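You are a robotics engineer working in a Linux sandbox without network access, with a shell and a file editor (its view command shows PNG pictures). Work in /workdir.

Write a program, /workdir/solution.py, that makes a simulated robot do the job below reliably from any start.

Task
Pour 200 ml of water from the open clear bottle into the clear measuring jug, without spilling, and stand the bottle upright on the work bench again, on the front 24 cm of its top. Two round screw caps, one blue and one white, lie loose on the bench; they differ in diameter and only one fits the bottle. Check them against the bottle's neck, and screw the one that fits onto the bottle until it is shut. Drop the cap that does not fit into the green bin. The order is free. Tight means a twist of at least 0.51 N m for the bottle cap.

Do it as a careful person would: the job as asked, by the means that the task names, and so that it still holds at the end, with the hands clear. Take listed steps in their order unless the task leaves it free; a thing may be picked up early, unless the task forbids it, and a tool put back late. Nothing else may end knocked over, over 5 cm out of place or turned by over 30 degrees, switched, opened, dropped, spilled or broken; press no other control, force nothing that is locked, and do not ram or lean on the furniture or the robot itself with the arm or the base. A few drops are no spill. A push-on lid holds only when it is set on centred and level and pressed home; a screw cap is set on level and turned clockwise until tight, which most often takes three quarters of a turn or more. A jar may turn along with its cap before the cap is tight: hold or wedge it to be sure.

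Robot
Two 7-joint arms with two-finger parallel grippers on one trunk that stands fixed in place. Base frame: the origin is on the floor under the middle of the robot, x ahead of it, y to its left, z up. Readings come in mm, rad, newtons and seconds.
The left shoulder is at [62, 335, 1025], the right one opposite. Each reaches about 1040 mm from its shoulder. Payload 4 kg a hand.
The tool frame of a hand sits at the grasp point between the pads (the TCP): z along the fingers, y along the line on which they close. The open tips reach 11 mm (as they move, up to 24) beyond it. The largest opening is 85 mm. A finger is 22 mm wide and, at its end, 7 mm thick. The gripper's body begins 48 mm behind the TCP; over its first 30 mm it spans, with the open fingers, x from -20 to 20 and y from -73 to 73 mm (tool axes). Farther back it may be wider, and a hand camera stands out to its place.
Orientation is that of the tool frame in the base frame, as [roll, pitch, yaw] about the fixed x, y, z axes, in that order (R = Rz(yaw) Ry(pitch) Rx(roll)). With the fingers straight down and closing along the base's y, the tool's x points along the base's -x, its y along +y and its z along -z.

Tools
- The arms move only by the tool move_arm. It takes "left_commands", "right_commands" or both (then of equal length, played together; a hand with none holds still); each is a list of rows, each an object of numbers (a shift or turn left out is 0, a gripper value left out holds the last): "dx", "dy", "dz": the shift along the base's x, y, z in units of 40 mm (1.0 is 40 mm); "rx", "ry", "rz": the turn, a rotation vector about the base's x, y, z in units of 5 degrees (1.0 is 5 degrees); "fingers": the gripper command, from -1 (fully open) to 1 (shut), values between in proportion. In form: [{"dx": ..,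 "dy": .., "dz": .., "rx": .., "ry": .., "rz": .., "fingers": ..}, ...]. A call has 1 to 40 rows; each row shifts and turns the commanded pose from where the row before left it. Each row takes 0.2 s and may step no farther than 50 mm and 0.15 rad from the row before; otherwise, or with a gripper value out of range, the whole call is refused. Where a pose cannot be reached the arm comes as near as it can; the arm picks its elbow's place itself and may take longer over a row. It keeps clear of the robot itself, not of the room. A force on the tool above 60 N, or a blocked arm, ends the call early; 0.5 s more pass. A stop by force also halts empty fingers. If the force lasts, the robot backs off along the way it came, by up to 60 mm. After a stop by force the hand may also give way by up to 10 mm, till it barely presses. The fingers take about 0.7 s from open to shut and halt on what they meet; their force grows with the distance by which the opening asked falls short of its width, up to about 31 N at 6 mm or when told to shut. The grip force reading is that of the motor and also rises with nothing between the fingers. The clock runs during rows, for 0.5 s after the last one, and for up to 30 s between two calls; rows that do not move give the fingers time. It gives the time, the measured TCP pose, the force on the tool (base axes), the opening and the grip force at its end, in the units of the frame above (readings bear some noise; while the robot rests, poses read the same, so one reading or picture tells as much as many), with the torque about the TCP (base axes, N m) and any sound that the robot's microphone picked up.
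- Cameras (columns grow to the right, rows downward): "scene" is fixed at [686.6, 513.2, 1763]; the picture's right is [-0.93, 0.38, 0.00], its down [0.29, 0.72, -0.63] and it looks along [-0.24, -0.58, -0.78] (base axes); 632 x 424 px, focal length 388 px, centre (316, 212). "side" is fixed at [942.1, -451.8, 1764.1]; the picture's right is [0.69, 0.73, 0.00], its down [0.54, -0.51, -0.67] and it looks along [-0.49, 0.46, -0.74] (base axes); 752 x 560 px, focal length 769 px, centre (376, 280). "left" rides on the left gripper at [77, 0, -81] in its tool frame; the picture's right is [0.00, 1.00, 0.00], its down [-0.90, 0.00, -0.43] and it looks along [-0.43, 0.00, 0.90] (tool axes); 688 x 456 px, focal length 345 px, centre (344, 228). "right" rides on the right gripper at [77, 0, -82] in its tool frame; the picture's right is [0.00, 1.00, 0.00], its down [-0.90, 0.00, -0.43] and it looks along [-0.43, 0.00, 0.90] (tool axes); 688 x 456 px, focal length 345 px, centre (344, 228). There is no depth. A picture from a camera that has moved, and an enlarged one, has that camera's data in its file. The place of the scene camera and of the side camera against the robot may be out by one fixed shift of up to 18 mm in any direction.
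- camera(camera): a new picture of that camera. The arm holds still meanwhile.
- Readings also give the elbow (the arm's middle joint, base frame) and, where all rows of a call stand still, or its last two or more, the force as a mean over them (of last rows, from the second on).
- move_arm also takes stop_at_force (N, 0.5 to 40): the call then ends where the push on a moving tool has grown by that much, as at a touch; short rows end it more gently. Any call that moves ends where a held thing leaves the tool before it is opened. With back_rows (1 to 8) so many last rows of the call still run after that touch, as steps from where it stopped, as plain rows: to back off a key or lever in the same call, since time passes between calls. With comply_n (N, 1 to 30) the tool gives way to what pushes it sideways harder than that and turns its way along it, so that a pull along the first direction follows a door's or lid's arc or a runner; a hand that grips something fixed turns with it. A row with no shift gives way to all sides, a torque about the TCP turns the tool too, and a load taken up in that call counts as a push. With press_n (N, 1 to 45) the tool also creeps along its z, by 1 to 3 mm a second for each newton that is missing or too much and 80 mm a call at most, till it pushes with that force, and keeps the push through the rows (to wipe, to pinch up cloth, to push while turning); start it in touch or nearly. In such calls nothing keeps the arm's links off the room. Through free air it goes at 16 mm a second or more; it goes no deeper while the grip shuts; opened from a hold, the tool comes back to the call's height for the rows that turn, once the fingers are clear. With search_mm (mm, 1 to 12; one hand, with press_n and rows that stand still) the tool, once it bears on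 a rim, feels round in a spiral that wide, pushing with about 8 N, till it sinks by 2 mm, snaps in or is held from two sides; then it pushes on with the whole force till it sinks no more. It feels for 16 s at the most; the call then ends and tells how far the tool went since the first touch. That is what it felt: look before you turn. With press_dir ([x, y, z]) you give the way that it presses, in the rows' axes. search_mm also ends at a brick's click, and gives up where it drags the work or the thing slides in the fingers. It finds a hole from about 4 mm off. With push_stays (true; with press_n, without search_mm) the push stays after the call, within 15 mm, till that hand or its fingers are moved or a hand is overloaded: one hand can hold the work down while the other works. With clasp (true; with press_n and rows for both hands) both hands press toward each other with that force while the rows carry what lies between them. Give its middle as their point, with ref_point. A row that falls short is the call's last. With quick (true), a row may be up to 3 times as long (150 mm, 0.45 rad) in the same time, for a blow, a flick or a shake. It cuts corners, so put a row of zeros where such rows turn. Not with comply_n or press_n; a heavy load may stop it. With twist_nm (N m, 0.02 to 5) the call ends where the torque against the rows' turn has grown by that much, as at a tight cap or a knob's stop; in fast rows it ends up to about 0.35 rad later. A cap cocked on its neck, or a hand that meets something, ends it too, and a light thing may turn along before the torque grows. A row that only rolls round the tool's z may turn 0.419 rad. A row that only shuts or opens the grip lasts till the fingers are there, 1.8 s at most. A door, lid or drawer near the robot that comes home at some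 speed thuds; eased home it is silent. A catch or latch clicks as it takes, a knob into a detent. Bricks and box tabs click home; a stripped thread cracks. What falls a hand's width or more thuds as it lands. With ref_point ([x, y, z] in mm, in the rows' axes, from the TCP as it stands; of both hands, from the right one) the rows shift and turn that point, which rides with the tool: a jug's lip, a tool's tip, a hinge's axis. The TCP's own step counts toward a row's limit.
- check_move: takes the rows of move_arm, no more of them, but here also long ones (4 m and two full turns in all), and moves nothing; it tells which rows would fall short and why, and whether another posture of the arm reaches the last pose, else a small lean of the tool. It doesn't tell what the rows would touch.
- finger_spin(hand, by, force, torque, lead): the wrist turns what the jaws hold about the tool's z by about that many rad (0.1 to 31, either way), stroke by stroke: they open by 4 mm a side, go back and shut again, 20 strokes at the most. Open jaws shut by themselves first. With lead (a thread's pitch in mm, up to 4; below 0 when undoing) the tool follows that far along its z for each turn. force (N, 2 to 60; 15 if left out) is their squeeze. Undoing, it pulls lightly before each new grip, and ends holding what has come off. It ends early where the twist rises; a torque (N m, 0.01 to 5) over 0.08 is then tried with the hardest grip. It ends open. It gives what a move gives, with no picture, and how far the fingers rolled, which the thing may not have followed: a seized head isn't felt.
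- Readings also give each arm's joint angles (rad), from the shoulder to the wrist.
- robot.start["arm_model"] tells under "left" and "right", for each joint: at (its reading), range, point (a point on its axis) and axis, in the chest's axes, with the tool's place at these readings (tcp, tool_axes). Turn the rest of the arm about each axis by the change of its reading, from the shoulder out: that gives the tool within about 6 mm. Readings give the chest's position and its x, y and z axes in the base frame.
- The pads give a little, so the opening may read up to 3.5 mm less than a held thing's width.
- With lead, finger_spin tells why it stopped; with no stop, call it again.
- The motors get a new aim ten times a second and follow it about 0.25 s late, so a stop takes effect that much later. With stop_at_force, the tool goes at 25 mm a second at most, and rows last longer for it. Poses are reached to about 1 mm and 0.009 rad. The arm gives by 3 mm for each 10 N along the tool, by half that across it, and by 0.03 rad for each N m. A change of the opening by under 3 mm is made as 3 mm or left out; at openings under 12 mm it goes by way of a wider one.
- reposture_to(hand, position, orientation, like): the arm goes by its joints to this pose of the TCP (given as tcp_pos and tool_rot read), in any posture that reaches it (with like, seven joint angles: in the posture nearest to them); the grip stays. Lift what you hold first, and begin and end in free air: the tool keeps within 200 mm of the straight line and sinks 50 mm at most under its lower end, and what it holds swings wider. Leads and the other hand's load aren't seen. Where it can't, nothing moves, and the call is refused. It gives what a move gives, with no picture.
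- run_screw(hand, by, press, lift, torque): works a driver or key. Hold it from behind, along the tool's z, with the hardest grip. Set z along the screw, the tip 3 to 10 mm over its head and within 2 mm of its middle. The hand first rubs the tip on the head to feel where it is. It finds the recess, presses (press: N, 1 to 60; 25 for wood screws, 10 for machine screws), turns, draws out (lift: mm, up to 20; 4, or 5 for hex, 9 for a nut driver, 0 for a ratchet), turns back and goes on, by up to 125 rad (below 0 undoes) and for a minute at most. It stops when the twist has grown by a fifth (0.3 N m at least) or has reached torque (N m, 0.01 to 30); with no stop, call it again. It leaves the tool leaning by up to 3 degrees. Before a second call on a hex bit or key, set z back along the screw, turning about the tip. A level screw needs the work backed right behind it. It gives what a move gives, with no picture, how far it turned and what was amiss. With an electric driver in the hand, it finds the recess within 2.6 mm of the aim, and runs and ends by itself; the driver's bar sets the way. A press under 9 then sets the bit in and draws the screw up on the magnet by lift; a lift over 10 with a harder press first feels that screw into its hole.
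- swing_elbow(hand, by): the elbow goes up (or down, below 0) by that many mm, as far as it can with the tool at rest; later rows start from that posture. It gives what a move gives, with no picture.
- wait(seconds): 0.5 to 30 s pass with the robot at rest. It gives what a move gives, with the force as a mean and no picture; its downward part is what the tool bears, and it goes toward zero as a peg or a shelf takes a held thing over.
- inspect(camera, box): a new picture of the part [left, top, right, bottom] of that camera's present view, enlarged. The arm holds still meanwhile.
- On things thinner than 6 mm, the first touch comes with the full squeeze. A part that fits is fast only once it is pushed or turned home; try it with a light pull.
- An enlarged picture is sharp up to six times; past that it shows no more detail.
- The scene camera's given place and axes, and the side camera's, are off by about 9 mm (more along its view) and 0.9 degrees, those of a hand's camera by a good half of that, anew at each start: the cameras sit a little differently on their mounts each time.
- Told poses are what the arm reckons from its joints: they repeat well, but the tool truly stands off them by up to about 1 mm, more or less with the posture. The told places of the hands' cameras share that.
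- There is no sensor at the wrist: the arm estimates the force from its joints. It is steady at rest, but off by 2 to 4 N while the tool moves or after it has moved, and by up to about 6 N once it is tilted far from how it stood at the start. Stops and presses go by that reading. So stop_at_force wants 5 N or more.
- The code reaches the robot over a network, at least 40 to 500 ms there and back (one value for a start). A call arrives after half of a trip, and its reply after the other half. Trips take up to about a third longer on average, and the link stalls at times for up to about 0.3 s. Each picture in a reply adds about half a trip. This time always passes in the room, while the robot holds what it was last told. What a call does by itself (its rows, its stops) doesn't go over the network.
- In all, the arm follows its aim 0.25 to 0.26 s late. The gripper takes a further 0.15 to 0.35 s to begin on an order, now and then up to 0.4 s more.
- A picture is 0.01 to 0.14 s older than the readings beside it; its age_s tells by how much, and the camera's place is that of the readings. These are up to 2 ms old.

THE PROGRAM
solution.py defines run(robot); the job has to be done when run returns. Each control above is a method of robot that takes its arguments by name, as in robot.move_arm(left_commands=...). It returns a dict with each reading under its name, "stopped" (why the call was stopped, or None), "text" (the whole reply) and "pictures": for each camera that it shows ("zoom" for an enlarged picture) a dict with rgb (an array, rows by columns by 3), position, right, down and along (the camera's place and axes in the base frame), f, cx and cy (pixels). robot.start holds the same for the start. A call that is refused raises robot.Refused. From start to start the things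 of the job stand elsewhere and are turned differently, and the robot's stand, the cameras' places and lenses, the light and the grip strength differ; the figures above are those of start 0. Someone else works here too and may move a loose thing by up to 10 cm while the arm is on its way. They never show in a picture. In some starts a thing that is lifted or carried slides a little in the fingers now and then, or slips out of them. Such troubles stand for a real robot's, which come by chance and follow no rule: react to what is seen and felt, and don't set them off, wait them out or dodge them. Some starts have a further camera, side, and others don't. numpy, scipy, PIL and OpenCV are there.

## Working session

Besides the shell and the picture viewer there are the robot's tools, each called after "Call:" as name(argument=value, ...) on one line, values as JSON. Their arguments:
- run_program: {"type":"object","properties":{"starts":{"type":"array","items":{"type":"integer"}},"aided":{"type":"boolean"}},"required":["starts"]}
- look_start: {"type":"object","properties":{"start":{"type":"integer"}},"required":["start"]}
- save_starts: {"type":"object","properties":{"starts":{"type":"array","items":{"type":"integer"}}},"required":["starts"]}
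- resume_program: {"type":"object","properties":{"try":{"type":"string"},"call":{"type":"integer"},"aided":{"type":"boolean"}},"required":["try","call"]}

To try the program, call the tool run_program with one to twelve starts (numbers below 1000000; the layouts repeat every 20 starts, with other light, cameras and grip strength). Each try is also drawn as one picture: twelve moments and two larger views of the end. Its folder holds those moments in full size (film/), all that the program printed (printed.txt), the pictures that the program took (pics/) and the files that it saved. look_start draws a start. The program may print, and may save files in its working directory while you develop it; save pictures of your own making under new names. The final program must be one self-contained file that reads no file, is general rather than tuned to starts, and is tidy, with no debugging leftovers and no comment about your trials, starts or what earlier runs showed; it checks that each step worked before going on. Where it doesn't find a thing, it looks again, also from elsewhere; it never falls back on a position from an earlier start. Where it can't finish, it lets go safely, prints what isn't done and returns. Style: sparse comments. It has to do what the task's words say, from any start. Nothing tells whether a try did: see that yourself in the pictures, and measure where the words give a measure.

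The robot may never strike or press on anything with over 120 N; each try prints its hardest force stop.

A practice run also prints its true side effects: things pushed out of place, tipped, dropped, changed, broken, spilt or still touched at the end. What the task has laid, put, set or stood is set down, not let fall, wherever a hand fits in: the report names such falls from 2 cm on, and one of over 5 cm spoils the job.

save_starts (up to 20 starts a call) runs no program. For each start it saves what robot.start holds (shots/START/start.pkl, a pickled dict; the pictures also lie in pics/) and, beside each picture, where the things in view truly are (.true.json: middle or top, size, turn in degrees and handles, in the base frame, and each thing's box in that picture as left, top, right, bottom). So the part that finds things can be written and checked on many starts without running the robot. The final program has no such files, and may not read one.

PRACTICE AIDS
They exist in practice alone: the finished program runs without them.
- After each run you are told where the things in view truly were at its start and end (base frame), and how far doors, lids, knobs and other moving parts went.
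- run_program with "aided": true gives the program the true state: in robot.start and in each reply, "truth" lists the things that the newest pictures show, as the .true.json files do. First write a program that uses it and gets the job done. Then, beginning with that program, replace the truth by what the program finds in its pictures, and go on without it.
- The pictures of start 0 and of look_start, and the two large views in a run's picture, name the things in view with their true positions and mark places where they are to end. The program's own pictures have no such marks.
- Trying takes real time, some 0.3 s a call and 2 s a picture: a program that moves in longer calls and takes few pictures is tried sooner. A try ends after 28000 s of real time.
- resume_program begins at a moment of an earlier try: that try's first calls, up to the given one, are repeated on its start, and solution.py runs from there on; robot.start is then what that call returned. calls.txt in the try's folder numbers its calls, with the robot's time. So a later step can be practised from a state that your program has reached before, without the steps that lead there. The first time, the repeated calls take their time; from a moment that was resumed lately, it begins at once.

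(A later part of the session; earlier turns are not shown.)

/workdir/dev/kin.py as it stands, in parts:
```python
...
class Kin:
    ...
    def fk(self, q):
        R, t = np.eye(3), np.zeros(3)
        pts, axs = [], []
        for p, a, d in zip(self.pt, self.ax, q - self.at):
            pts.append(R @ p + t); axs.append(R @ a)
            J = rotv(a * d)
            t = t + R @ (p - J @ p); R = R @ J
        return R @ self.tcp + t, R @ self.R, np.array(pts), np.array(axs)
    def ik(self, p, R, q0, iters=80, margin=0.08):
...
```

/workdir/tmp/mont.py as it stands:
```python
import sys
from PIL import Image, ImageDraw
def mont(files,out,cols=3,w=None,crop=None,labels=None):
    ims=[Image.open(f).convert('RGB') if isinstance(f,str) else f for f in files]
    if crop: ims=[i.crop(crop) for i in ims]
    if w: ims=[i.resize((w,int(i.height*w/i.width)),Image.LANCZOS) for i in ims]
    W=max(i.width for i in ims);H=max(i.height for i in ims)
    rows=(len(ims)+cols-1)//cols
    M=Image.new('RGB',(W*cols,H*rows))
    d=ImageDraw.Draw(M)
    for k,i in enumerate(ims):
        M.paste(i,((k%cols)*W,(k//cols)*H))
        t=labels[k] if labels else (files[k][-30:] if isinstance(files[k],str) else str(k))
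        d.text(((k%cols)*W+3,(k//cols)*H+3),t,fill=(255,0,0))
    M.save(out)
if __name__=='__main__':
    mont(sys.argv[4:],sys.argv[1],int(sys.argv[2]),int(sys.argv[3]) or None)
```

View /workdir/tmp/m1.png

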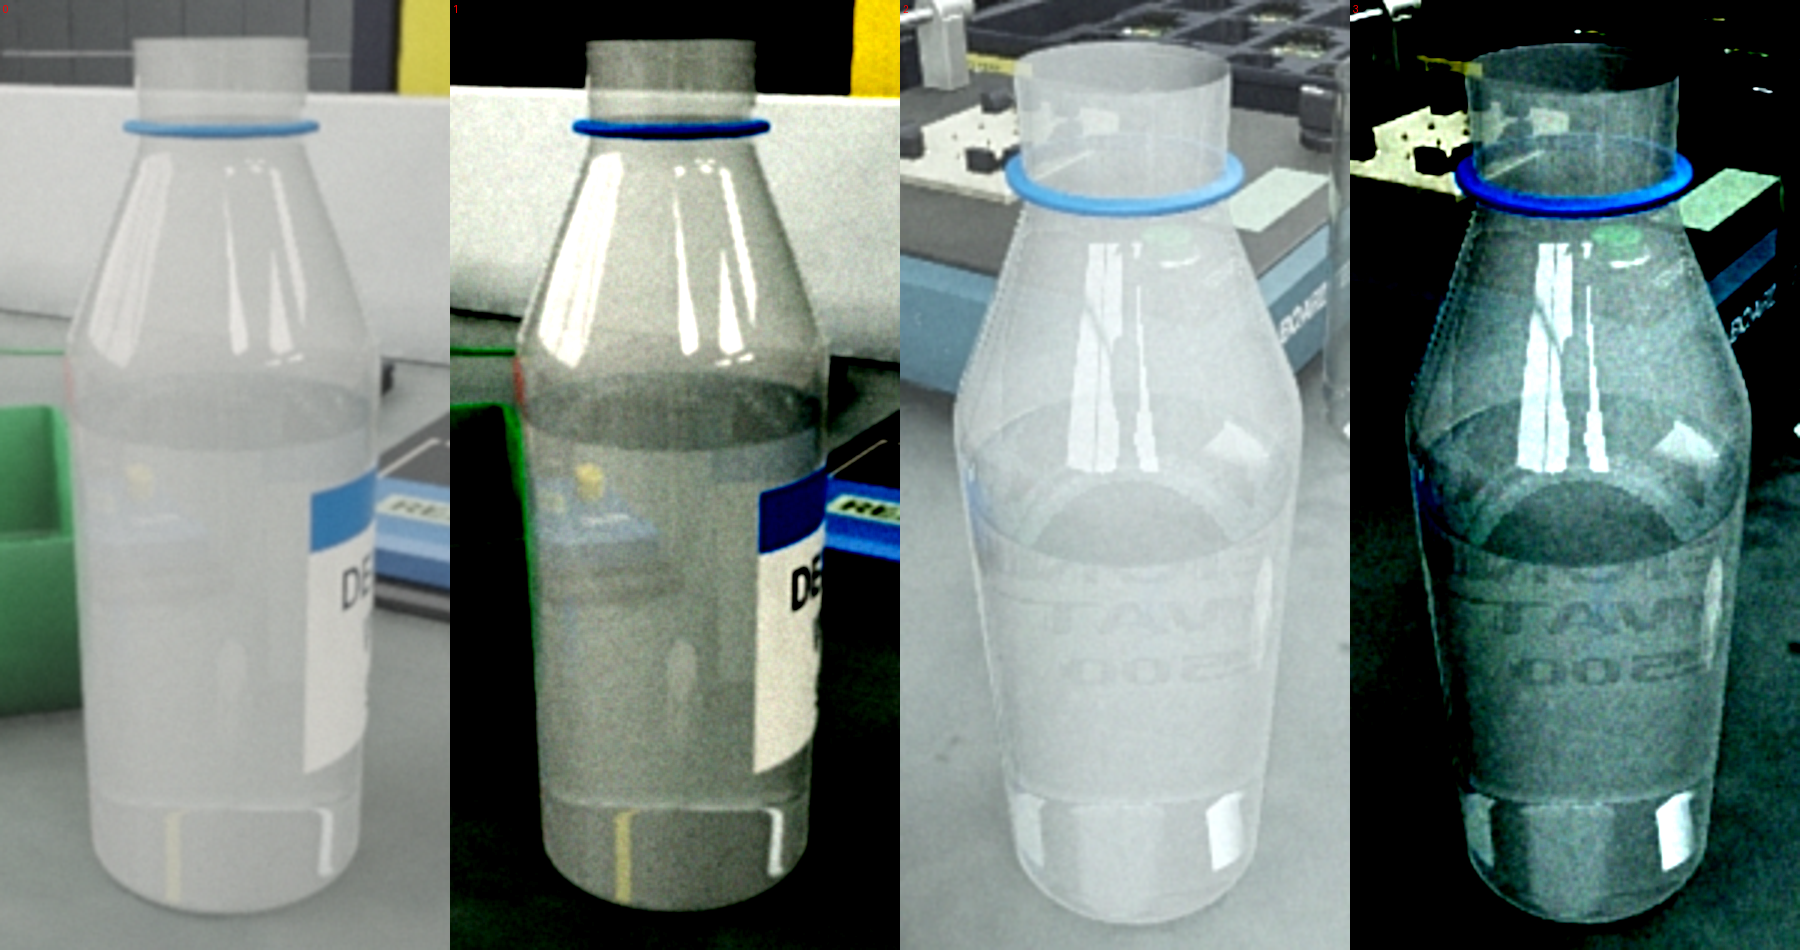

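```bash
cd /workdir; python3 -c "
import cv2,scipy,numpy;print(cv2.__version__,scipy.__version__,numpy.__version__,hasattr(cv2,'SIFT_create'))"
cat > dev/base.py <<'E'
import time
import cv2
import numpy as np
from scipy.optimize import least_squares
from scipy.spatial.transform import Rotation as Rot

UP = np.array([0.0, 0.0, 1.0])
SIDES = ('left', 'right')


def unit(v):
    return v / np.linalg.norm(v)


def rotv(v):
    return Rot.from_rotvec(v).as_matrix()


def logv(R):
    return Rot.from_matrix(R).as_rotvec()


def toward(heading):
    return np.array([np.cos(np.radians(heading)), np.sin(np.radians(heading)), 0.0])


def aim(heading, dip, roll=0.0):
    """Tool axes with the fingers toward a heading and dipped below level; at roll 0 the camera is on top."""
    z = toward(heading) * np.cos(np.radians(dip)) - UP * np.sin(np.radians(dip))
    y = toward(heading - 90)
    return rotv(z * np.radians(roll)) @ np.column_stack([np.cross(y, z), y, z])


class View:
    """A picture with its camera."""

    def __init__(self, pic, tool=None):
        self.rgb = np.asarray(pic['rgb'])
        self.pos = np.array(pic['position'], float)
        self.axes = Rot.from_matrix(np.column_stack([pic['right'], pic['down'], pic['along']])).as_matrix()
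        self.f, self.c = pic['f'], np.array([pic['cx'], pic['cy']]) - 0.5
        self.told = self.pos, self.axes
        self.tool = tool

    def correct(self, fix):
        pos, axes = self.told
        self.pos, self.axes = pos + axes @ fix[:3], axes @ rotv(fix[3:])
        return self

    def project(self, P):
        q = (np.asarray(P, float) - self.pos) @ self.axes
        return self.c + self.f * q[..., :2] / np.maximum(q[..., 2:], 1e-3)

    def ray(self, uv):
        q = (np.asarray(uv, float) - self.c) / self.f
        return np.concatenate([q, np.ones_like(q[..., :1])], -1) @ self.axes.T

    def on_level(self, uv, z):
        d = self.ray(uv)
        return self.pos + d * (z - self.pos[2]) / d[..., 2:]


class Rig:
    def __init__(self, robot):
        self.robot = robot
        self.now = dict(robot.start)
        self.log = []
        self.goal = {s: self.pose(s) for s in SIDES}
        self.fix = {s: np.zeros(6) for s in SIDES}
        self.mount = {}
        for s in SIDES:
            pic = robot.start.get('pictures', {}).get(s) or self.call('camera', camera=s)['pictures'][s]
            view, (p, R) = View(pic), self.pose(s)
            self.mount[s] = R.T @ (view.pos - p), R.T @ view.axes

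    def call(self, name, **args):
        t0 = time.time()
        reply = getattr(self.robot, name)(**args)
        self.now.update({k: v for k, v in reply.items() if k != 'pictures'})
        self.log.append((name, args, dict(reply), time.time() - t0))
        if reply.get('stopped'): print('STOPPED', name, reply['stopped'])
        return reply

    def pose(self, side):
        return np.array(self.now[side + '_tcp_pos']), Rot.from_euler('xyz', self.now[side + '_tool_rot']).as_matrix()

    def joints(self, side):
        return np.array(self.now[side + '_joint angles'])

    def look(self, side, box=None):
        if box is None:
            pic = self.call('camera', camera=side)['pictures'][side]
        else:
            pic = self.call('inspect', camera=side, box=[int(round(v)) for v in box])['pictures']['zoom']
        return View(pic, self.pose(side)).correct(self.fix[side])

    def eye_pose(self, side, eye, target, top):
        """Tool pose that puts the hand camera at eye, looking at target, the picture's top toward top."""
        along = unit(np.asarray(target, float) - eye)
        down = -unit(top - along * (top @ along))
        offset, axes = self.mount[side]
        R = np.column_stack([np.cross(down, along), down, along]) @ axes.T
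        return eye - R @ offset, R

    def steps(self, side, path, mm, rad):
        p0, R0 = self.goal[side]
        out = []
        for p, R in path:
            d, w = p - p0, logv(R @ R0.T)
            out.append((d, w, max(1, int(np.ceil(max(np.linalg.norm(d) / mm, np.linalg.norm(w) / rad))))))
            p0, R0 = p, R
        return out

    def move(self, paths, mm=45, rad=0.14, fingers=None, **args):
        """Runs each hand along its list of poses; two hands' lists are played together."""
        legs = {s: self.steps(s, path, mm, rad) for s, path in paths.items()}
        counts = np.max([[n for _, _, n in leg] for leg in legs.values()], 0)
        rows = {}
        for s, leg in legs.items():
            rows[s] = []
            for (d, w, _), n in zip(leg, counts):
                row = dict(zip(('dx', 'dy', 'dz', 'rx', 'ry', 'rz'), (np.r_[d / 40, np.degrees(w) / 5] / n).tolist()))
                if fingers is not None:
                    row['fingers'] = fingers
                rows[s] += [row] * n
        for i in range(0, counts.sum(), 40):
            reply = self.call('move_arm', **{s + '_commands': r[i:i + 40] for s, r in rows.items()}, **args)
            if reply['stopped']:
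                break
        for s, path in paths.items():
            (p, R), (pm, Rm) = path[-1], self.pose(s)
            off = np.linalg.norm(p - pm) > 4 or np.linalg.norm(logv(R @ Rm.T)) > 0.03
            if off: print('OFF', s, p - pm, logv(R @ Rm.T))
            self.goal[s] = (pm, Rm) if off or reply['stopped'] else (p, R)
        return reply

    def go(self, side, p=None, R=None, **args):
        p0, R0 = self.goal[side]
        return self.move({side: [(p0 if p is None else np.asarray(p, float), R0 if R is None else R)]}, **args)

    def show(self, side, tag=''):
        l = self.now
        print(tag, 't', l['time_s'], side, l[side + '_tcp_pos'], 'F', l[side + '_ft_force'], 'w', l[side + '_grip_width'], l[side + '_finger_force'], 'q', l[side + '_joint angles'], 'elbow', l[side + '_elbow'])

    def save(self):
        import pickle
        pickle.dump((self.robot.start, self.log), open('log.pkl', 'wb'))
        print('real', {n: round(sum(e[3] for e in self.log if e[0] == n), 1) for n in {e[0] for e in self.log}})
np.set_printoptions(precision=2, suppress=True, linewidth=200)
E
cat > dev/s1.py <<'E'
SURVEY = {
    'right': [((400, -200, 1330), (620, -220, 880), 180), ((590, -150, 1330), (590, -230, 880), 90),
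              ((730, -220, 1300), (530, -220, 880), 0), ((540, -520, 1250), (580, -170, 880), -90)],
    'left': [((400, 170, 1330), (620, 100, 880), 180), ((590, 80, 1330), (590, 130, 880), -90),
             ((730, 130, 1300), (530, 80, 880), 0), ((520, 400, 1250), (590, 40, 880), 90)]}
def run(robot):
    print('T0', time.time())
    rig = Rig(robot)
    try:
        for k in range(4):
            rig.move({s: [rig.eye_pose(s, np.array(SURVEY[s][k][0], float), SURVEY[s][k][1], toward(SURVEY[s][k][2]))] for s in SIDES})
            for s in SIDES:
                rig.look(s); rig.show(s)
    finally:
        rig.save()
    print('T1', time.time())
E
cat > tmp/k3.py <<'E'
import sys,pickle; sys.path.insert(0,'dev')
from kin import Kin
exec(open('dev/base.py').read()); exec(open('dev/s1.py').read())
s=pickle.load(open('shots/0/start.pkl','rb'))
class Rb: start=dict(s,pictures={k:s[k] for k in ('left','right')}) if 'pictures' not in s else s
rig=Rig(Rb)
for sd in SIDES:
    K=Kin(s,sd);q=K.at
    for e,t,c in SURVEY[sd]:
        p,R=rig.eye_pose(sd,np.array(e,float),t,toward(c)); q,ok=K.ik(p,R,q); print(sd,p,R[:,2],ok,q,K.fk(q)[2][[3,5]].round().tolist())
E
python3 tmp/k3.py; cat dev/base.py dev/s1.py > solution.py
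```

```text
4.12.0 1.16.1 2.3.5 True
left [ 477.76  157.95 1250.66] [ 0.   -0.15 -0.99] False [ 0.11  0.39 -0.38  0.74  0.01  1.96  2.69] [[218.0, 319.0, 1415.0], [475.0, 206.0, 1556.0]]
left [ 589.71  126.62 1228.44] [-0.   -0.33 -0.94] False [ 0.08  0.69 -0.52  0.38  0.02  1.96  1.11] [[324.0, 316.0, 1352.0], [580.0, 232.0, 1515.0]]
left [ 652.91  120.15 1219.71] [ 0.   -0.12 -0.99] False [ 0.25  0.76 -0.18  0.25  0.01  1.96 -0.37] [[341.0, 263.0, 1330.0], [593.0, 177.0, 1498.0]]
left [ 530.03  301.31 1198.55] [ 0.18 -0.31 -0.93] True [-0.18  0.27 -0.02  1.12 -0.34  1.62 -1.42] [[169.0, 355.0, 1430.0], [475.0, 398.0, 1487.0]]
right [ 477.79 -203.57 1249.94] [ 0.01 -0.04 -1.  ] False [0.39 0.33 0.13 0.82 0.   1.96 2.87] [[189.0, -282.0, 1422.0], [462.0, -194.0, 1551.0]]
right [ 589.99 -202.77 1231.57] [ 0.    0.27 -0.96] False [-0.05  0.63 -0.47  0.48  0.01  1.96  1.25] [[304.0, -347.0, 1367.0], [572.0, -289.0, 1520.0]]
right [ 653.01 -219.99 1219.09] [ 0. -0. -1.] False [ 0.18  0.7  -0.    0.36  0.    1.96 -0.18] [[327.0, -287.0, 1347.0], [595.0, -231.0, 1501.0]]
right [ 545.77 -421.98 1196.78] [ 0.1   0.3  -0.95] True [-0.33  0.47  0.13  0.82 -0.4   1.88 -1.23] [[238.0, -397.0, 1400.0], [514.0, -516.0, 1490.0]]
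```

```bash
cd /workdir; cat > dev/s1.py <<'E'
# TCP position, then heading, dip and roll of the tool
SURVEY = {
    'right': [((430, -220, 1200), (0, 85, 180)), ((540, -220, 1200), (15, 75, -90)),
              ((640, -230, 1200), (10, 68, 0)), ((500, -400, 1170), (50, 70, 90))],
    'left': [((430, 170, 1200), (0, 85, 180)), ((540, 150, 1200), (-15, 75, 90)),
             ((640, 140, 1200), (-10, 68, 0)), ((480, 280, 1170), (-50, 70, -90))]}
def run(robot):
    print('T0', time.time())
    rig = Rig(robot)
    try:
        for k in range(4):
            rig.move({s: [(np.array(SURVEY[s][k][0], float), aim(*SURVEY[s][k][1]))] for s in SIDES})
            for s in SIDES:
                rig.look(s); rig.show(s)
    finally:
        rig.save()
    print('T1', time.time())
E
cat > tmp/k3.py <<'E'
import sys,pickle; sys.path.insert(0,'dev')
from kin import Kin
exec(open('dev/base.py').read()); exec(open('dev/s1.py').read())
s=pickle.load(open('shots/0/start.pkl','rb'))
class Rb: start=s
rig=Rig(Rb)
for sd in SIDES:
    K=Kin(s,sd);q=K.at
    for p,a in SURVEY[sd]:
        R=aim(*a);p=np.array(p,float); q,ok=K.ik(p,R,q); e=p+R@rig.mount[sd][0]; al=(R@rig.mount[sd][1])[:,2]
        print(sd,p,'eye',e.round(),'tgt',(e+al*(880-e[2])/al[2]).round(),ok,q)
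K=Kin(s,'right')
for z in (900,1075,1130):
  for x,y in [(450,-50),(500,0),(550,0),(500,60),(480,170),(530,170),(600,-100),(700,200)]:
    q,ok=K.ik(np.array([x,y,z]),aim(30,90),np.array([.6,.5,0,1.2,0,1.5,0])); print(z,x,y,ok,q)
E
python3 tmp/k3.py
```

```text
left [ 430.  170. 1200.] eye [ 346.  170. 1273.] tgt [578. 169. 880.] True [ 0.4   0.17 -0.04  1.18  0.05  1.71  2.71]
left [ 540.  150. 1200.] eye [ 500.   81. 1278.] tgt [654. 243. 880.] True [ 0.47  0.3   0.15  1.03 -0.03  1.55  1.5 ]
left [ 640.  140. 1200.] eye [ 681.  133. 1304.] tgt [655. 138. 880.] True [ 0.55  0.49  0.45  0.82 -0.2   1.49 -0.04]
left [ 480.  280. 1170.] eye [ 522.  351. 1246.] tgt [464. 130. 880.] True [ 0.45  0.09  0.61  1.44 -0.35  1.45 -0.53]
right [ 430. -220. 1200.] eye [ 346. -220. 1274.] tgt [ 578. -220.  880.] True [0.36 0.13 0.06 1.23 0.02 1.7  2.85]
right [ 540. -220. 1200.] eye [ 500. -151. 1278.] tgt [ 654. -314.  880.] True [ 0.38  0.25  0.24  1.11 -0.09  1.53  1.67]
right [ 640. -230. 1200.] eye [ 681. -223. 1304.] tgt [ 655. -227.  880.] True [ 0.44  0.43  0.53  0.93 -0.28  1.45  0.16]
right [ 500. -400. 1170.] eye [ 541. -471. 1246.] tgt [ 484. -249.  880.] True [ 0.14  0.23  0.71  1.3  -0.5   1.61 -0.17]
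900 450 -50 True [ 0.63  0.55  0.01  1.61 -0.01  0.98 -0.09]
900 500 0 True [ 0.65  0.69  0.01  1.34 -0.01  1.11 -0.11]
900 550 0 True [ 0.6   0.78  0.02  1.15 -0.02  1.2  -0.06]
900 500 60 True [ 0.73  0.78  0.01  1.17 -0.01  1.2  -0.19]
900 480 170 True [ 0.87  0.96  0.    0.8  -0.    1.39 -0.34]
900 530 170 True [ 0.82  1.08  0.02  0.53 -0.01  1.53 -0.29]
900 600 -100 True [ 0.42  0.78  0.04  1.17 -0.03  1.19  0.14]
900 700 200 False [ 0.76  1.34  1.88  0.11 -1.86  1.64 -0.13]
1075 450 -50 True [ 0.63  0.41  0.01  1.25 -0.    1.49 -0.09]
1075 500 0 True [ 0.65  0.59  0.02  0.94 -0.01  1.61 -0.11]
1075 550 0 True [ 0.6   0.73  0.03  0.7  -0.02  1.72 -0.06]
1075 500 60 True [ 0.73  0.72  0.01  0.72 -0.01  1.71 -0.19]
1075 480 170 False [ 0.85  1.03 -0.28  0.11  0.26  1.96 -0.37]
1075 530 170 False [ 0.86  1.03  0.8   0.11 -0.76  1.96 -0.25]
1075 600 -100 True [ 0.42  0.71  0.05  0.73 -0.03  1.7   0.14]
1075 700 200 False [ 0.77  1.13  1.89  0.11 -1.85  1.75 -0.12]
1130 450 -50 True [ 0.63  0.41  0.01  1.07 -0.01  1.66 -0.09]
1130 500 0 True [ 0.65  0.62  0.02  0.72 -0.01  1.8  -0.11]
1130 550 0 True [ 0.6   0.79  0.03  0.39 -0.03  1.96 -0.06]
1130 500 60 True [ 0.73  0.78  0.02  0.42 -0.02  1.94 -0.19]
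1130 480 170 False [ 0.87  0.91 -0.01  0.19  0.01  1.96 -0.35]
1130 530 170 False [ 0.84  0.95  0.35  0.11 -0.33  1.96 -0.27]
1130 600 -100 True [ 0.41  0.77  0.05  0.43 -0.04  1.94  0.14]
1130 700 200 False [ 0.77  1.07  1.89  0.11 -1.85  1.77 -0.12]
```

```bash
cd /workdir; sed -i 's/((500, -400, 1170), (50, 70, 90))/((510, -330, 1170), (20, 80, 90))/; s/((480, 280, 1170), (-50, 70, -90))/((510, 220, 1170), (-20, 80, -90))/' dev/s1.py; python3 tmp/k3.py | head -8; cat dev/base.py dev/s1.py > solution.py
```

```text
left [ 430.  170. 1200.] eye [ 346.  170. 1273.] tgt [578. 169. 880.] True [ 0.4   0.17 -0.04  1.18  0.05  1.71  2.71]
left [ 540.  150. 1200.] eye [ 500.   81. 1278.] tgt [654. 243. 880.] True [ 0.47  0.3   0.15  1.03 -0.03  1.55  1.5 ]
left [ 640.  140. 1200.] eye [ 681.  133. 1304.] tgt [655. 138. 880.] True [ 0.55  0.49  0.45  0.82 -0.2   1.49 -0.04]
left [ 510.  220. 1170.] eye [ 523.  298. 1249.] tgt [523. 107. 880.] True [ 0.73  0.26  0.73  1.22 -0.23  1.55 -1.27]
right [ 430. -220. 1200.] eye [ 346. -220. 1274.] tgt [ 578. -220.  880.] True [0.36 0.13 0.06 1.23 0.02 1.7  2.85]
right [ 540. -220. 1200.] eye [ 500. -151. 1278.] tgt [ 654. -314.  880.] True [ 0.38  0.25  0.24  1.11 -0.09  1.53  1.67]
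right [ 640. -230. 1200.] eye [ 681. -223. 1304.] tgt [ 655. -227.  880.] True [ 0.44  0.43  0.53  0.93 -0.28  1.45  0.16]
right [ 510. -330. 1170.] eye [ 523. -407. 1250.] tgt [ 523. -216.  880.] True [ 0.54  0.25  0.82  1.26 -0.28  1.57 -0.99]
```

Call:
run_program(starts=[1,3,7,10])

```text
start 1: the program ran to its end; ended at 12 s after 12 calls; force stops 0; side effects: none; picture: runs/004_start1/film.png
truly, at the start (base frame, mm): water bottle middle [642.0, -76.0, 979.0], turned 180.0 degrees; measuring jug middle [614.0, -323.0, 952.0], turned 165.0 degrees; bench front edge top [550.0, -150.0, 880.0], turned 180.0 degrees; canister cap middle [530.0, -130.0, 888.0], turned 180.0 degrees; passed bin middle [780.0, 150.0, 910.0], turned 180.0 degrees; bottle cap middle [530.0, 70.0, 888.0], turned 180.0 degrees
truly, at the end (base frame, mm): water bottle middle [642.0, -76.0, 979.0], turned 180.0 degrees; measuring jug middle [614.0, -323.0, 952.0], turned 165.0 degrees; bench front edge top [550.0, -150.0, 880.0], turned 180.0 degrees; canister cap middle [530.0, -130.0, 888.0], turned 180.0 degrees; passed bin middle [780.0, 150.0, 910.0], turned 180.0 degrees; bottle cap middle [530.0, 70.0, 888.0], turned 180.0 degrees; green start button middle [745.0, -260.0, 961.0], slid to -0.0 (shut 0.0, open 4.0); tester power switch middle [747.0, -440.0, 966.0], turned to 0.0 degrees (shut 0.0, open 90.0); rework bin middle [780.0, 285.0, 910.0], turned 180.0 degrees
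truly, parts that move: green start button slides from 0 (shut) to 4 (open) mm: -0 at the start, -0 to -0 on the way, -0 at the end; tester power switch turns from 0 (shut) to 90 (open) degrees: 0 at the start, 0 to 0 on the way, 0 at the end; yellow read button slides from 0 (shut) to 4 (open) mm: -0 at the start, -0 to -0 on the way, -0 at the end; tester lid turns from 0 (shut) to 100 (open) degrees: 100 at the start, 100 to 100 on the way, 100 at the end; test probes slides from 0 (shut) to 3 (open) mm: -0 at the start, -0 to -0 on the way, -0 at the end
T0 1798108613.7421618
 t 1.2 left [430.2, 170.7, 1199.3] F [-1.5, 0.4, 0.8] w 85.2 0.1 q [0.401, 0.176, -0.037, 1.175, 0.042, 1.717, 2.716] elbow [129.9, 306.1, 1439.0]
 t 1.2 right [430.6, -220.4, 1199.5] F [-1.6, -2.0, -0.1] w 85.2 0.1 q [0.382, 0.129, 0.094, 1.229, 0.014, 1.705, 2.857] elbow [113.0, -314.9, 1441.9]
 t 4.4 left [539.7, 150.1, 1200.0] F [-0.7, -1.3, 0.3] w 85.2 0.1 q [0.461, 0.309, 0.136, 1.028, -0.019, 1.552, 1.496] elbow [176.8, 278.0, 1425.3]
 t 4.4 right [540.4, -219.6, 1199.1] F [-0.7, -1.8, -1.2] w 85.2 0.0 q [0.387, 0.253, 0.25, 1.11, -0.087, 1.527, 1.672] elbow [160.9, -295.1, 1432.0]
 t 8.0 left [639.3, 140.9, 1200.5] F [0.2, -0.8, 0.2] w 85.2 0.2 q [0.55, 0.489, 0.445, 0.813, -0.195, 1.492, -0.04] elbow [233.1, 231.1, 1395.1]
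 t 8.0 right [639.8, -229.7, 1199.6] F [-1.6, -0.4, -0.5] w 85.2 0.0 q [0.457, 0.424, 0.552, 0.939, -0.29, 1.449, 0.169] elbow [220.8, -258.1, 1407.2]
 t 11.5 left [508.9, 221.4, 1170.6] F [-0.6, 0.6, 2.2] w 85.2 0.0 q [0.728, 0.258, 0.724, 1.227, -0.225, 1.552, -1.271] elbow [148.0, 261.0, 1431.1]
 t 11.5 right [509.8, -329.7, 1170.6] F [1.5, -0.1, -0.2] w 85.2 0.0 q [0.567, 0.248, 0.86, 1.262, -0.29, 1.567, -0.976] elbow [155.1, -278.1, 1432.1]
real {'move_arm': 10.2, 'camera': 10.0}
T1 1798108633.8855917

start 3: the program ran to its end; ended at 13 s after 12 calls; force stops 0; side effects: none; picture: runs/004_start3/film.png
truly, at the start (base frame, mm): water bottle middle [492.0, 12.0, 979.0], turned 112.0 degrees; measuring jug middle [540.0, -243.0, 952.0], turned 63.0 degrees; bench front edge top [500.0, -100.0, 880.0], turned 180.0 degrees; canister cap middle [480.0, -80.0, 888.0], turned 180.0 degrees; passed bin middle [680.0, 139.0, 910.0], turned -153.0 degrees; bottle cap middle [480.0, 120.0, 888.0], turned 180.0 degrees; green start button middle [695.0, -210.0, 961.0], slid to -0.0 (shut 0.0, open 4.0)
truly, at the end (base frame, mm): water bottle middle [492.0, 12.0, 979.0], turned 112.0 degrees; measuring jug middle [540.0, -243.0, 952.0], turned 63.0 degrees; bench front edge top [500.0, -100.0, 880.0], turned 180.0 degrees; canister cap middle [480.0, -80.0, 888.0], turned 180.0 degrees; passed bin middle [680.0, 139.0, 910.0], turned -153.0 degrees; tester power switch middle [697.0, -390.0, 966.0], turned to 0.0 degrees (shut 0.0, open 90.0); bottle cap middle [480.0, 120.0, 888.0], turned 180.0 degrees; green start button middle [695.0, -210.0, 961.0], slid to -0.0 (shut 0.0, open 4.0); rework bin middle [730.0, 335.0, 910.0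], turned 180.0 degrees; test probes middle [842.0, -297.0, 960.0], slid to -0.0 (shut 0.0, open 3.0); yellow read button middle [795.0, 72.0, 914.0], slid to -0.0 (shut 0.0, open 4.0)
truly, parts that move: green start button slides from 0 (shut) to 4 (open) mm: -0 at the start, -0 to -0 on the way, -0 at the end; tester power switch turns from 0 (shut) to 90 (open) degrees: 0 at the start, 0 to 0 on the way, 0 at the end; yellow read button slides from 0 (shut) to 4 (open) mm: -0 at the start, -0 to -0 on the way, -0 at the end; tester lid turns from 0 (shut) to 100 (open) degrees: 100 at the start, 100 to 100 on the way, 100 at the end; test probes slides from 0 (shut) to 3 (open) mm: -0 at the start, -0 to -0 on the way, -0 at the end
T0 1798108610.7491746
 t 2.0 left [430.5, 170.4, 1199.8] F [-1.2, 1.1, -1.5] w 85.1 0.1 q [0.391, 0.175, -0.056, 1.176, 0.051, 1.714, 2.707] elbow [128.9, 307.0, 1439.0]
 t 2.0 right [429.7, -219.1, 1201.4] F [2.2, 1.2, 0.8] w 85.1 0.1 q [0.347, 0.126, 0.047, 1.229, 0.021, 1.705, 2.847] elbow [112.0, -317.0, 1442.1]
 t 5.8 left [540.0, 150.3, 1199.6] F [-1.6, 1.8, -1.6] w 85.1 0.1 q [0.449, 0.304, 0.119, 1.035, -0.014, 1.543, 1.494] elbow [177.0, 280.1, 1426.0]
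 t 5.8 right [540.3, -220.1, 1200.1] F [2.5, 0.2, -0.4] w 85.1 0.0 q [0.354, 0.25, 0.204, 1.112, -0.077, 1.522, 1.667] elbow [159.8, -299.0, 1431.7]
 t 9.3 left [640.1, 140.7, 1199.7] F [-0.7, 0.4, -1.1] w 85.1 0.0 q [0.539, 0.49, 0.431, 0.81, -0.192, 1.494, -0.042] elbow [234.9, 232.1, 1395.1]
 t 9.3 right [639.7, -229.6, 1200.1] F [1.3, 0.0, -0.2] w 85.1 0.1 q [0.426, 0.426, 0.497, 0.922, -0.264, 1.459, 0.15] elbow [223.0, -263.1, 1407.1]
 t 12.7 left [509.8, 221.1, 1170.0] F [0.5, 0.8, -1.2] w 85.1 0.0 q [0.726, 0.262, 0.726, 1.223, -0.23, 1.553, -1.269] elbow [149.0, 260.0, 1430.0]
 t 12.7 right [509.7, -329.8, 1170.8] F [2.5, -0.3, 0.2] w 85.1 0.0 q [0.531, 0.241, 0.803, 1.258, -0.274, 1.566, -0.993] elbow [153.9, -282.9, 1432.0]
real {'move_arm': 12.0, 'camera': 9.3}
T1 1798108632.0197937

start 7: the program ran to its end; ended at 13 s after 12 calls; force stops 0; side effects: none; picture: runs/004_start7/film.png
truly, at the start (base frame, mm): water bottle middle [603.0, 61.0, 979.0], turned -133.0 degrees; measuring jug middle [545.0, -200.0, 952.0], turned 180.0 degrees; bench front edge top [500.0, -100.0, 880.0], turned 180.0 degrees; canister cap middle [480.0, -80.0, 888.0], turned 180.0 degrees; passed bin middle [730.0, 200.0, 910.0], turned 180.0 degrees; bottle cap middle [480.0, 120.0, 888.0], turned 180.0 degrees; green start button middle [695.0, -210.0, 961.0], slid to -0.0 (shut 0.0, open 4.0)
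truly, at the end (base frame, mm): water bottle middle [603.0, 61.0, 979.0], turned -133.0 degrees; measuring jug middle [545.0, -200.0, 952.0], turned 180.0 degrees; bench front edge top [500.0, -100.0, 880.0], turned 180.0 degrees; canister cap middle [480.0, -80.0, 888.0], turned 180.0 degrees; passed bin middle [730.0, 200.0, 910.0], turned 180.0 degrees; tester power switch middle [697.0, -390.0, 966.0], turned to 0.0 degrees (shut 0.0, open 90.0); bottle cap middle [480.0, 120.0, 888.0], turned 180.0 degrees; green start button middle [695.0, -210.0, 961.0], slid to -0.0 (shut 0.0, open 4.0); rework bin middle [730.0, 335.0, 910.0], turned 180.0 degrees; test probes middle [842.0, -297.0, 960.0], slid to -0.0 (shut 0.0, open 3.0); yellow read button middle [795.0, 72.0, 914.0], slid to -0.0 (shut 0.0, open 4.0)
truly, parts that move: green start button slides from 0 (shut) to 4 (open) mm: -0 at the start, -0 to -0 on the way, -0 at the end; tester power switch turns from 0 (shut) to 90 (open) degrees: 0 at the start, 0 to 0 on the way, 0 at the end; yellow read button slides from 0 (shut) to 4 (open) mm: -0 at the start, -0 to -0 on the way, -0 at the end; tester lid turns from 0 (shut) to 100 (open) degrees: 100 at the start, 100 to 100 on the way, 100 at the end; test probes slides from 0 (shut) to 3 (open) mm: -0 at the start, -0 to -0 on the way, -0 at the end
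T0 1798108612.0867333
 t 1.9 left [429.5, 169.6, 1200.2] F [0.0, 1.1, -0.1] w 85.2 0.1 q [0.457, 0.173, 0.031, 1.176, 0.028, 1.717, 2.717] elbow [127.0, 303.0, 1439.1]
 t 1.9 right [429.9, -219.1, 1200.2] F [0.3, 0.4, 0.5] w 85.2 0.1 q [0.34, 0.126, 0.04, 1.232, 0.021, 1.702, 2.847] elbow [112.0, -317.1, 1441.9]
 t 5.5 left [538.9, 150.0, 1200.5] F [0.0, 1.8, 0.2] w 85.2 0.1 q [0.499, 0.304, 0.199, 1.035, -0.044, 1.548, 1.515] elbow [174.0, 274.1, 1425.9]
 t 5.5 right [539.7, -220.2, 1200.4] F [-0.2, 0.3, -0.2] w 85.2 0.0 q [0.349, 0.253, 0.197, 1.105, -0.073, 1.531, 1.663] elbow [161.8, -299.1, 1432.0]
 t 8.7 left [639.5, 140.0, 1199.7] F [-0.6, 2.0, -2.3] w 85.2 0.0 q [0.579, 0.494, 0.511, 0.815, -0.237, 1.497, -0.017] elbow [233.2, 224.0, 1394.0]
 t 8.7 right [640.0, -230.1, 1199.3] F [-1.7, 1.2, -0.5] w 85.2 0.1 q [0.428, 0.422, 0.501, 0.932, -0.267, 1.449, 0.15] elbow [222.2, -263.2, 1407.0]
 t 12.4 left [509.6, 220.2, 1170.8] F [0.6, 1.9, 0.3] w 85.2 0.2 q [0.784, 0.274, 0.812, 1.222, -0.253, 1.56, -1.244] elbow [149.1, 252.1, 1428.9]
 t 12.4 right [509.5, -330.4, 1170.4] F [1.9, 1.3, 0.6] w 85.2 0.1 q [0.524, 0.243, 0.798, 1.258, -0.271, 1.566, -0.991] elbow [154.9, -284.0, 1431.9]
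real {'camera': 9.7, 'move_arm': 12.2}
T1 1798108634.036161

start 10: the program ran to its end; ended at 12 s after 12 calls; force stops 0; side effects: none; picture: runs/004_start10/film.png
truly, at the start (base frame, mm): water bottle middle [524.0, -120.0, 979.0], turned 114.0 degrees; measuring jug middle [512.0, -298.0, 952.0], turned -149.0 degrees; bench front edge top [450.0, -150.0, 880.0], turned -180.0 degrees; canister cap middle [430.0, -130.0, 888.0], turned -180.0 degrees; passed bin middle [649.0, 117.0, 910.0], turned -147.0 degrees; bottle cap middle [430.0, 70.0, 888.0], turned -180.0 degrees; green start button middle [645.0, -260.0, 961.0], slid to -0.0 (shut 0.0, open 4.0)
truly, at the end (base frame, mm): water bottle middle [524.0, -120.0, 979.0], turned 114.0 degrees; measuring jug middle [512.0, -298.0, 952.0], turned -149.0 degrees; bench front edge top [450.0, -150.0, 880.0], turned -180.0 degrees; canister cap middle [430.0, -130.0, 888.0], turned -180.0 degrees; passed bin middle [649.0, 117.0, 910.0], turned -147.0 degrees; green start button middle [645.0, -260.0, 961.0], slid to -0.0 (shut 0.0, open 4.0); tester power switch middle [647.0, -440.0, 966.0], turned to 0.0 degrees (shut 0.0, open 90.0); bottle cap middle [430.0, 70.0, 888.0], turned -180.0 degrees; rework bin middle [680.0, 285.0, 910.0], turned -180.0 degrees; test probes middle [792.0, -347.0, 960.0], slid to -0.0 (shut 0.0, open 3.0); yellow read button middle [745.0, 22.0, 914.0], slid to -0.0 (shut 0.0, open 4.0); tester lid middle [915.0, -350.0, 1096.0], turned to 100.0 degrees (shut 0.0, open 100.0); circuit board middle [680.0, 510.0, 889.0], turned -98.0 degrees
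truly, parts that move: green start button slides from 0 (shut) to 4 (open) mm: -0 at the start, -0 to -0 on the way, -0 at the end; tester power switch turns from 0 (shut) to 90 (open) degrees: 0 at the start, 0 to 0 on the way, 0 at the end; yellow read button slides from 0 (shut) to 4 (open) mm: -0 at the start, -0 to -0 on the way, -0 at the end; tester lid turns from 0 (shut) to 100 (open) degrees: 100 at the start, 100 to 100 on the way, 100 at the end; test probes slides from 0 (shut) to 3 (open) mm: -0 at the start, -0 to -0 on the way, -0 at the end
T0 1798108613.9348795
 t 1.9 left [429.5, 169.2, 1199.8] F [1.3, -1.1, -0.5] w 85.2 0.0 q [0.445, 0.171, 0.014, 1.178, 0.033, 1.714, 2.719] elbow [127.0, 303.8, 1439.2]
 t 1.9 right [429.5, -220.6, 1200.1] F [-1.0, 1.5, -0.7] w 85.2 0.1 q [1.044, 0.15, 0.922, 1.257, -0.112, 1.709, 2.991] elbow [101.0, -274.9, 1440.0]
 t 5.5 left [539.8, 150.2, 1199.6] F [-0.7, -0.4, -1.0] w 85.2 0.0 q [0.49, 0.304, 0.19, 1.035, -0.045, 1.546, 1.513] elbow [174.9, 275.0, 1426.1]
 t 5.5 right [539.8, -219.9, 1200.3] F [-1.7, 0.0, 1.1] w 85.2 0.1 q [0.932, 0.367, 1.18, 1.131, -0.45, 1.602, 1.941] elbow [160.8, -209.9, 1415.0]
 t 8.7 left [639.9, 140.3, 1200.0] F [-0.5, -2.0, -1.8] w 85.2 0.0 q [0.579, 0.492, 0.513, 0.82, -0.237, 1.491, -0.019] elbow [232.0, 225.0, 1393.9]
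 t 8.7 right [639.5, -229.8, 1199.5] F [-1.2, 0.1, 0.8] w 85.2 0.1 q [0.752, 0.625, 1.424, 0.941, -0.864, 1.655, 0.447] elbow [251.1, -166.1, 1361.9]
 t 11.7 left [509.6, 221.1, 1170.0] F [0.0, -1.5, -1.3] w 85.2 0.0 q [0.778, 0.272, 0.81, 1.227, -0.258, 1.559, -1.243] elbow [149.1, 253.0, 1429.0]
 t 11.7 right [509.9, -329.0, 1170.1] F [-0.5, 1.8, 1.2] w 85.2 0.0 q [0.846, 0.565, 1.71, 1.267, -0.749, 1.805, -0.59] elbow [221.9, -166.0, 1376.9]
real {'move_arm': 11.4, 'camera': 9.2}
T1 1798108634.4697533
```

```bash
cd /workdir; ls runs; grep -h "^T[01]\|^real" runs/*/printed.txt
```

```text
002_start0
003_start0
004_start1
004_start10
004_start3
004_start7
T0 1798108613.7421618
real {'move_arm': 10.2, 'camera': 10.0}
T1 1798108633.8855917
T0 1798108613.9348795
real {'move_arm': 11.4, 'camera': 9.2}
T1 1798108634.4697533
T0 1798108610.7491746
real {'move_arm': 12.0, 'camera': 9.3}
T1 1798108632.0197937
T0 1798108612.0867333
real {'camera': 9.7, 'move_arm': 12.2}
T1 1798108634.036161
```

```bash
cd /workdir; python3 tmp/mont.py tmp/m1.png 4 516 $(ls runs/004_start3/pics/*_right.png | grep -v 000_) $(ls runs/004_start3/pics/*_left.png | grep -v 000_) $(ls runs/004_start7/pics/*_right.png | grep -v 000_)
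```

```text
(no output)
```

View /workdir/tmp/m1.png

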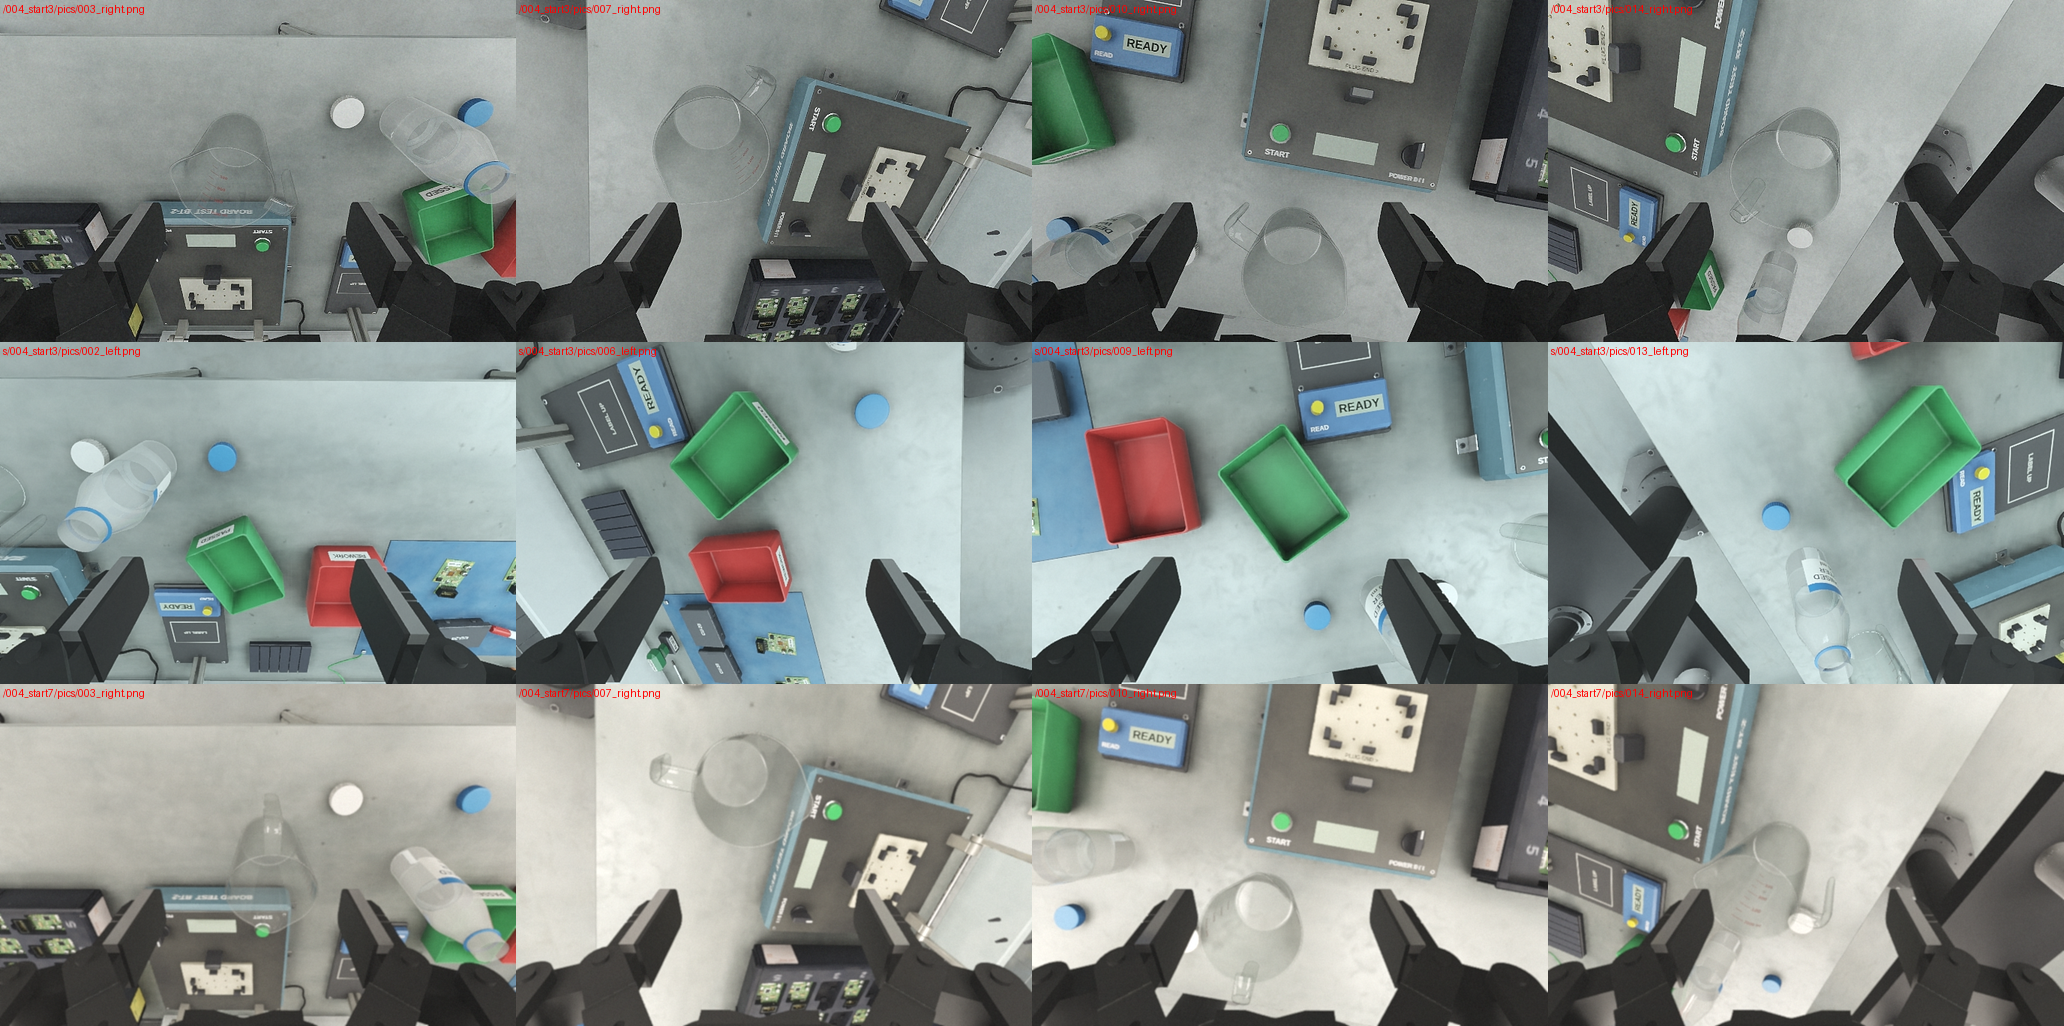

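```bash
cd /workdir; cat > tmp/prof.py <<'E'
import sys,pickle
exec(open('dev/base.py').read())
L=pickle.load(open('runs/002_start0/log.pkl','rb'))
for n,r in L:
    if n=='inspect': v=View(r['pictures']['zoom']); break
b=np.array([589,-1,880.])
d=unit((b-v.pos)*[1,1,0]); s=np.cross(UP,d)
# resample onto the vertical plane through the axis
S=5
xs=np.arange(-50,50,1/S); zs=np.arange(215,-15,-1/S)
P=b+xs[None,:,None]*-s+zs[:,None,None]*UP
uv=v.project(P).astype('float32')
im=cv2.remap(v.rgb,uv[...,0],uv[...,1],cv2.INTER_CUBIC)
im=np.clip((im.astype(float)-150)*2+128,0,255).astype('uint8')
for z in range(0,210,10):
    y=int((215-z)*S); cv2.line(im,(0,y),(25,y),(255,0,0)); cv2.putText(im,str(z),(28,y+4),0,0.4,(255,0,0))
for x in range(-40,41,10): cv2.line(im,(int((x+50)*S),0),(int((x+50)*S),15),(255,0,0))
cv2.imwrite('tmp/m1.png',im[...,::-1])
# retained volume
z=np.arange(1.25,198,.5); r=np.interp(z,[0,131,176,198],[35,35,18,18])
def V(t):
    t=np.radians(t); c=(18*np.sin(t)-(198-z)*np.cos(t))/np.sin(t); k=np.clip(c/r,-1,1)
    return (r*r*(np.arccos(k)-k*np.sqrt(1-k*k))).sum()*.5/1000
print([(t,round(V(t))) for t in range(50,96,2)])
print([(h,round((np.pi*r*r)[z<h].sum()*.5/1000)) for h in range(40,140,10)])
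E
python3 tmp/prof.py
```

```text
[(50, 599), (52, 595), (54, 590), (56, 584), (58, 578), (60, 570), (62, 560), (64, 549), (66, 537), (68, 521), (70, 502), (72, 479), (74, 450), (76, 414), (78, 371), (80, 327), (82, 281), (84, 235), (86, 190), (88, 147), (90, 106), (92, 69), (94, 38)]
[(40, 150), (50, 189), (60, 227), (70, 266), (80, 304), (90, 343), (100, 381), (110, 419), (120, 458), (130, 496)]
```

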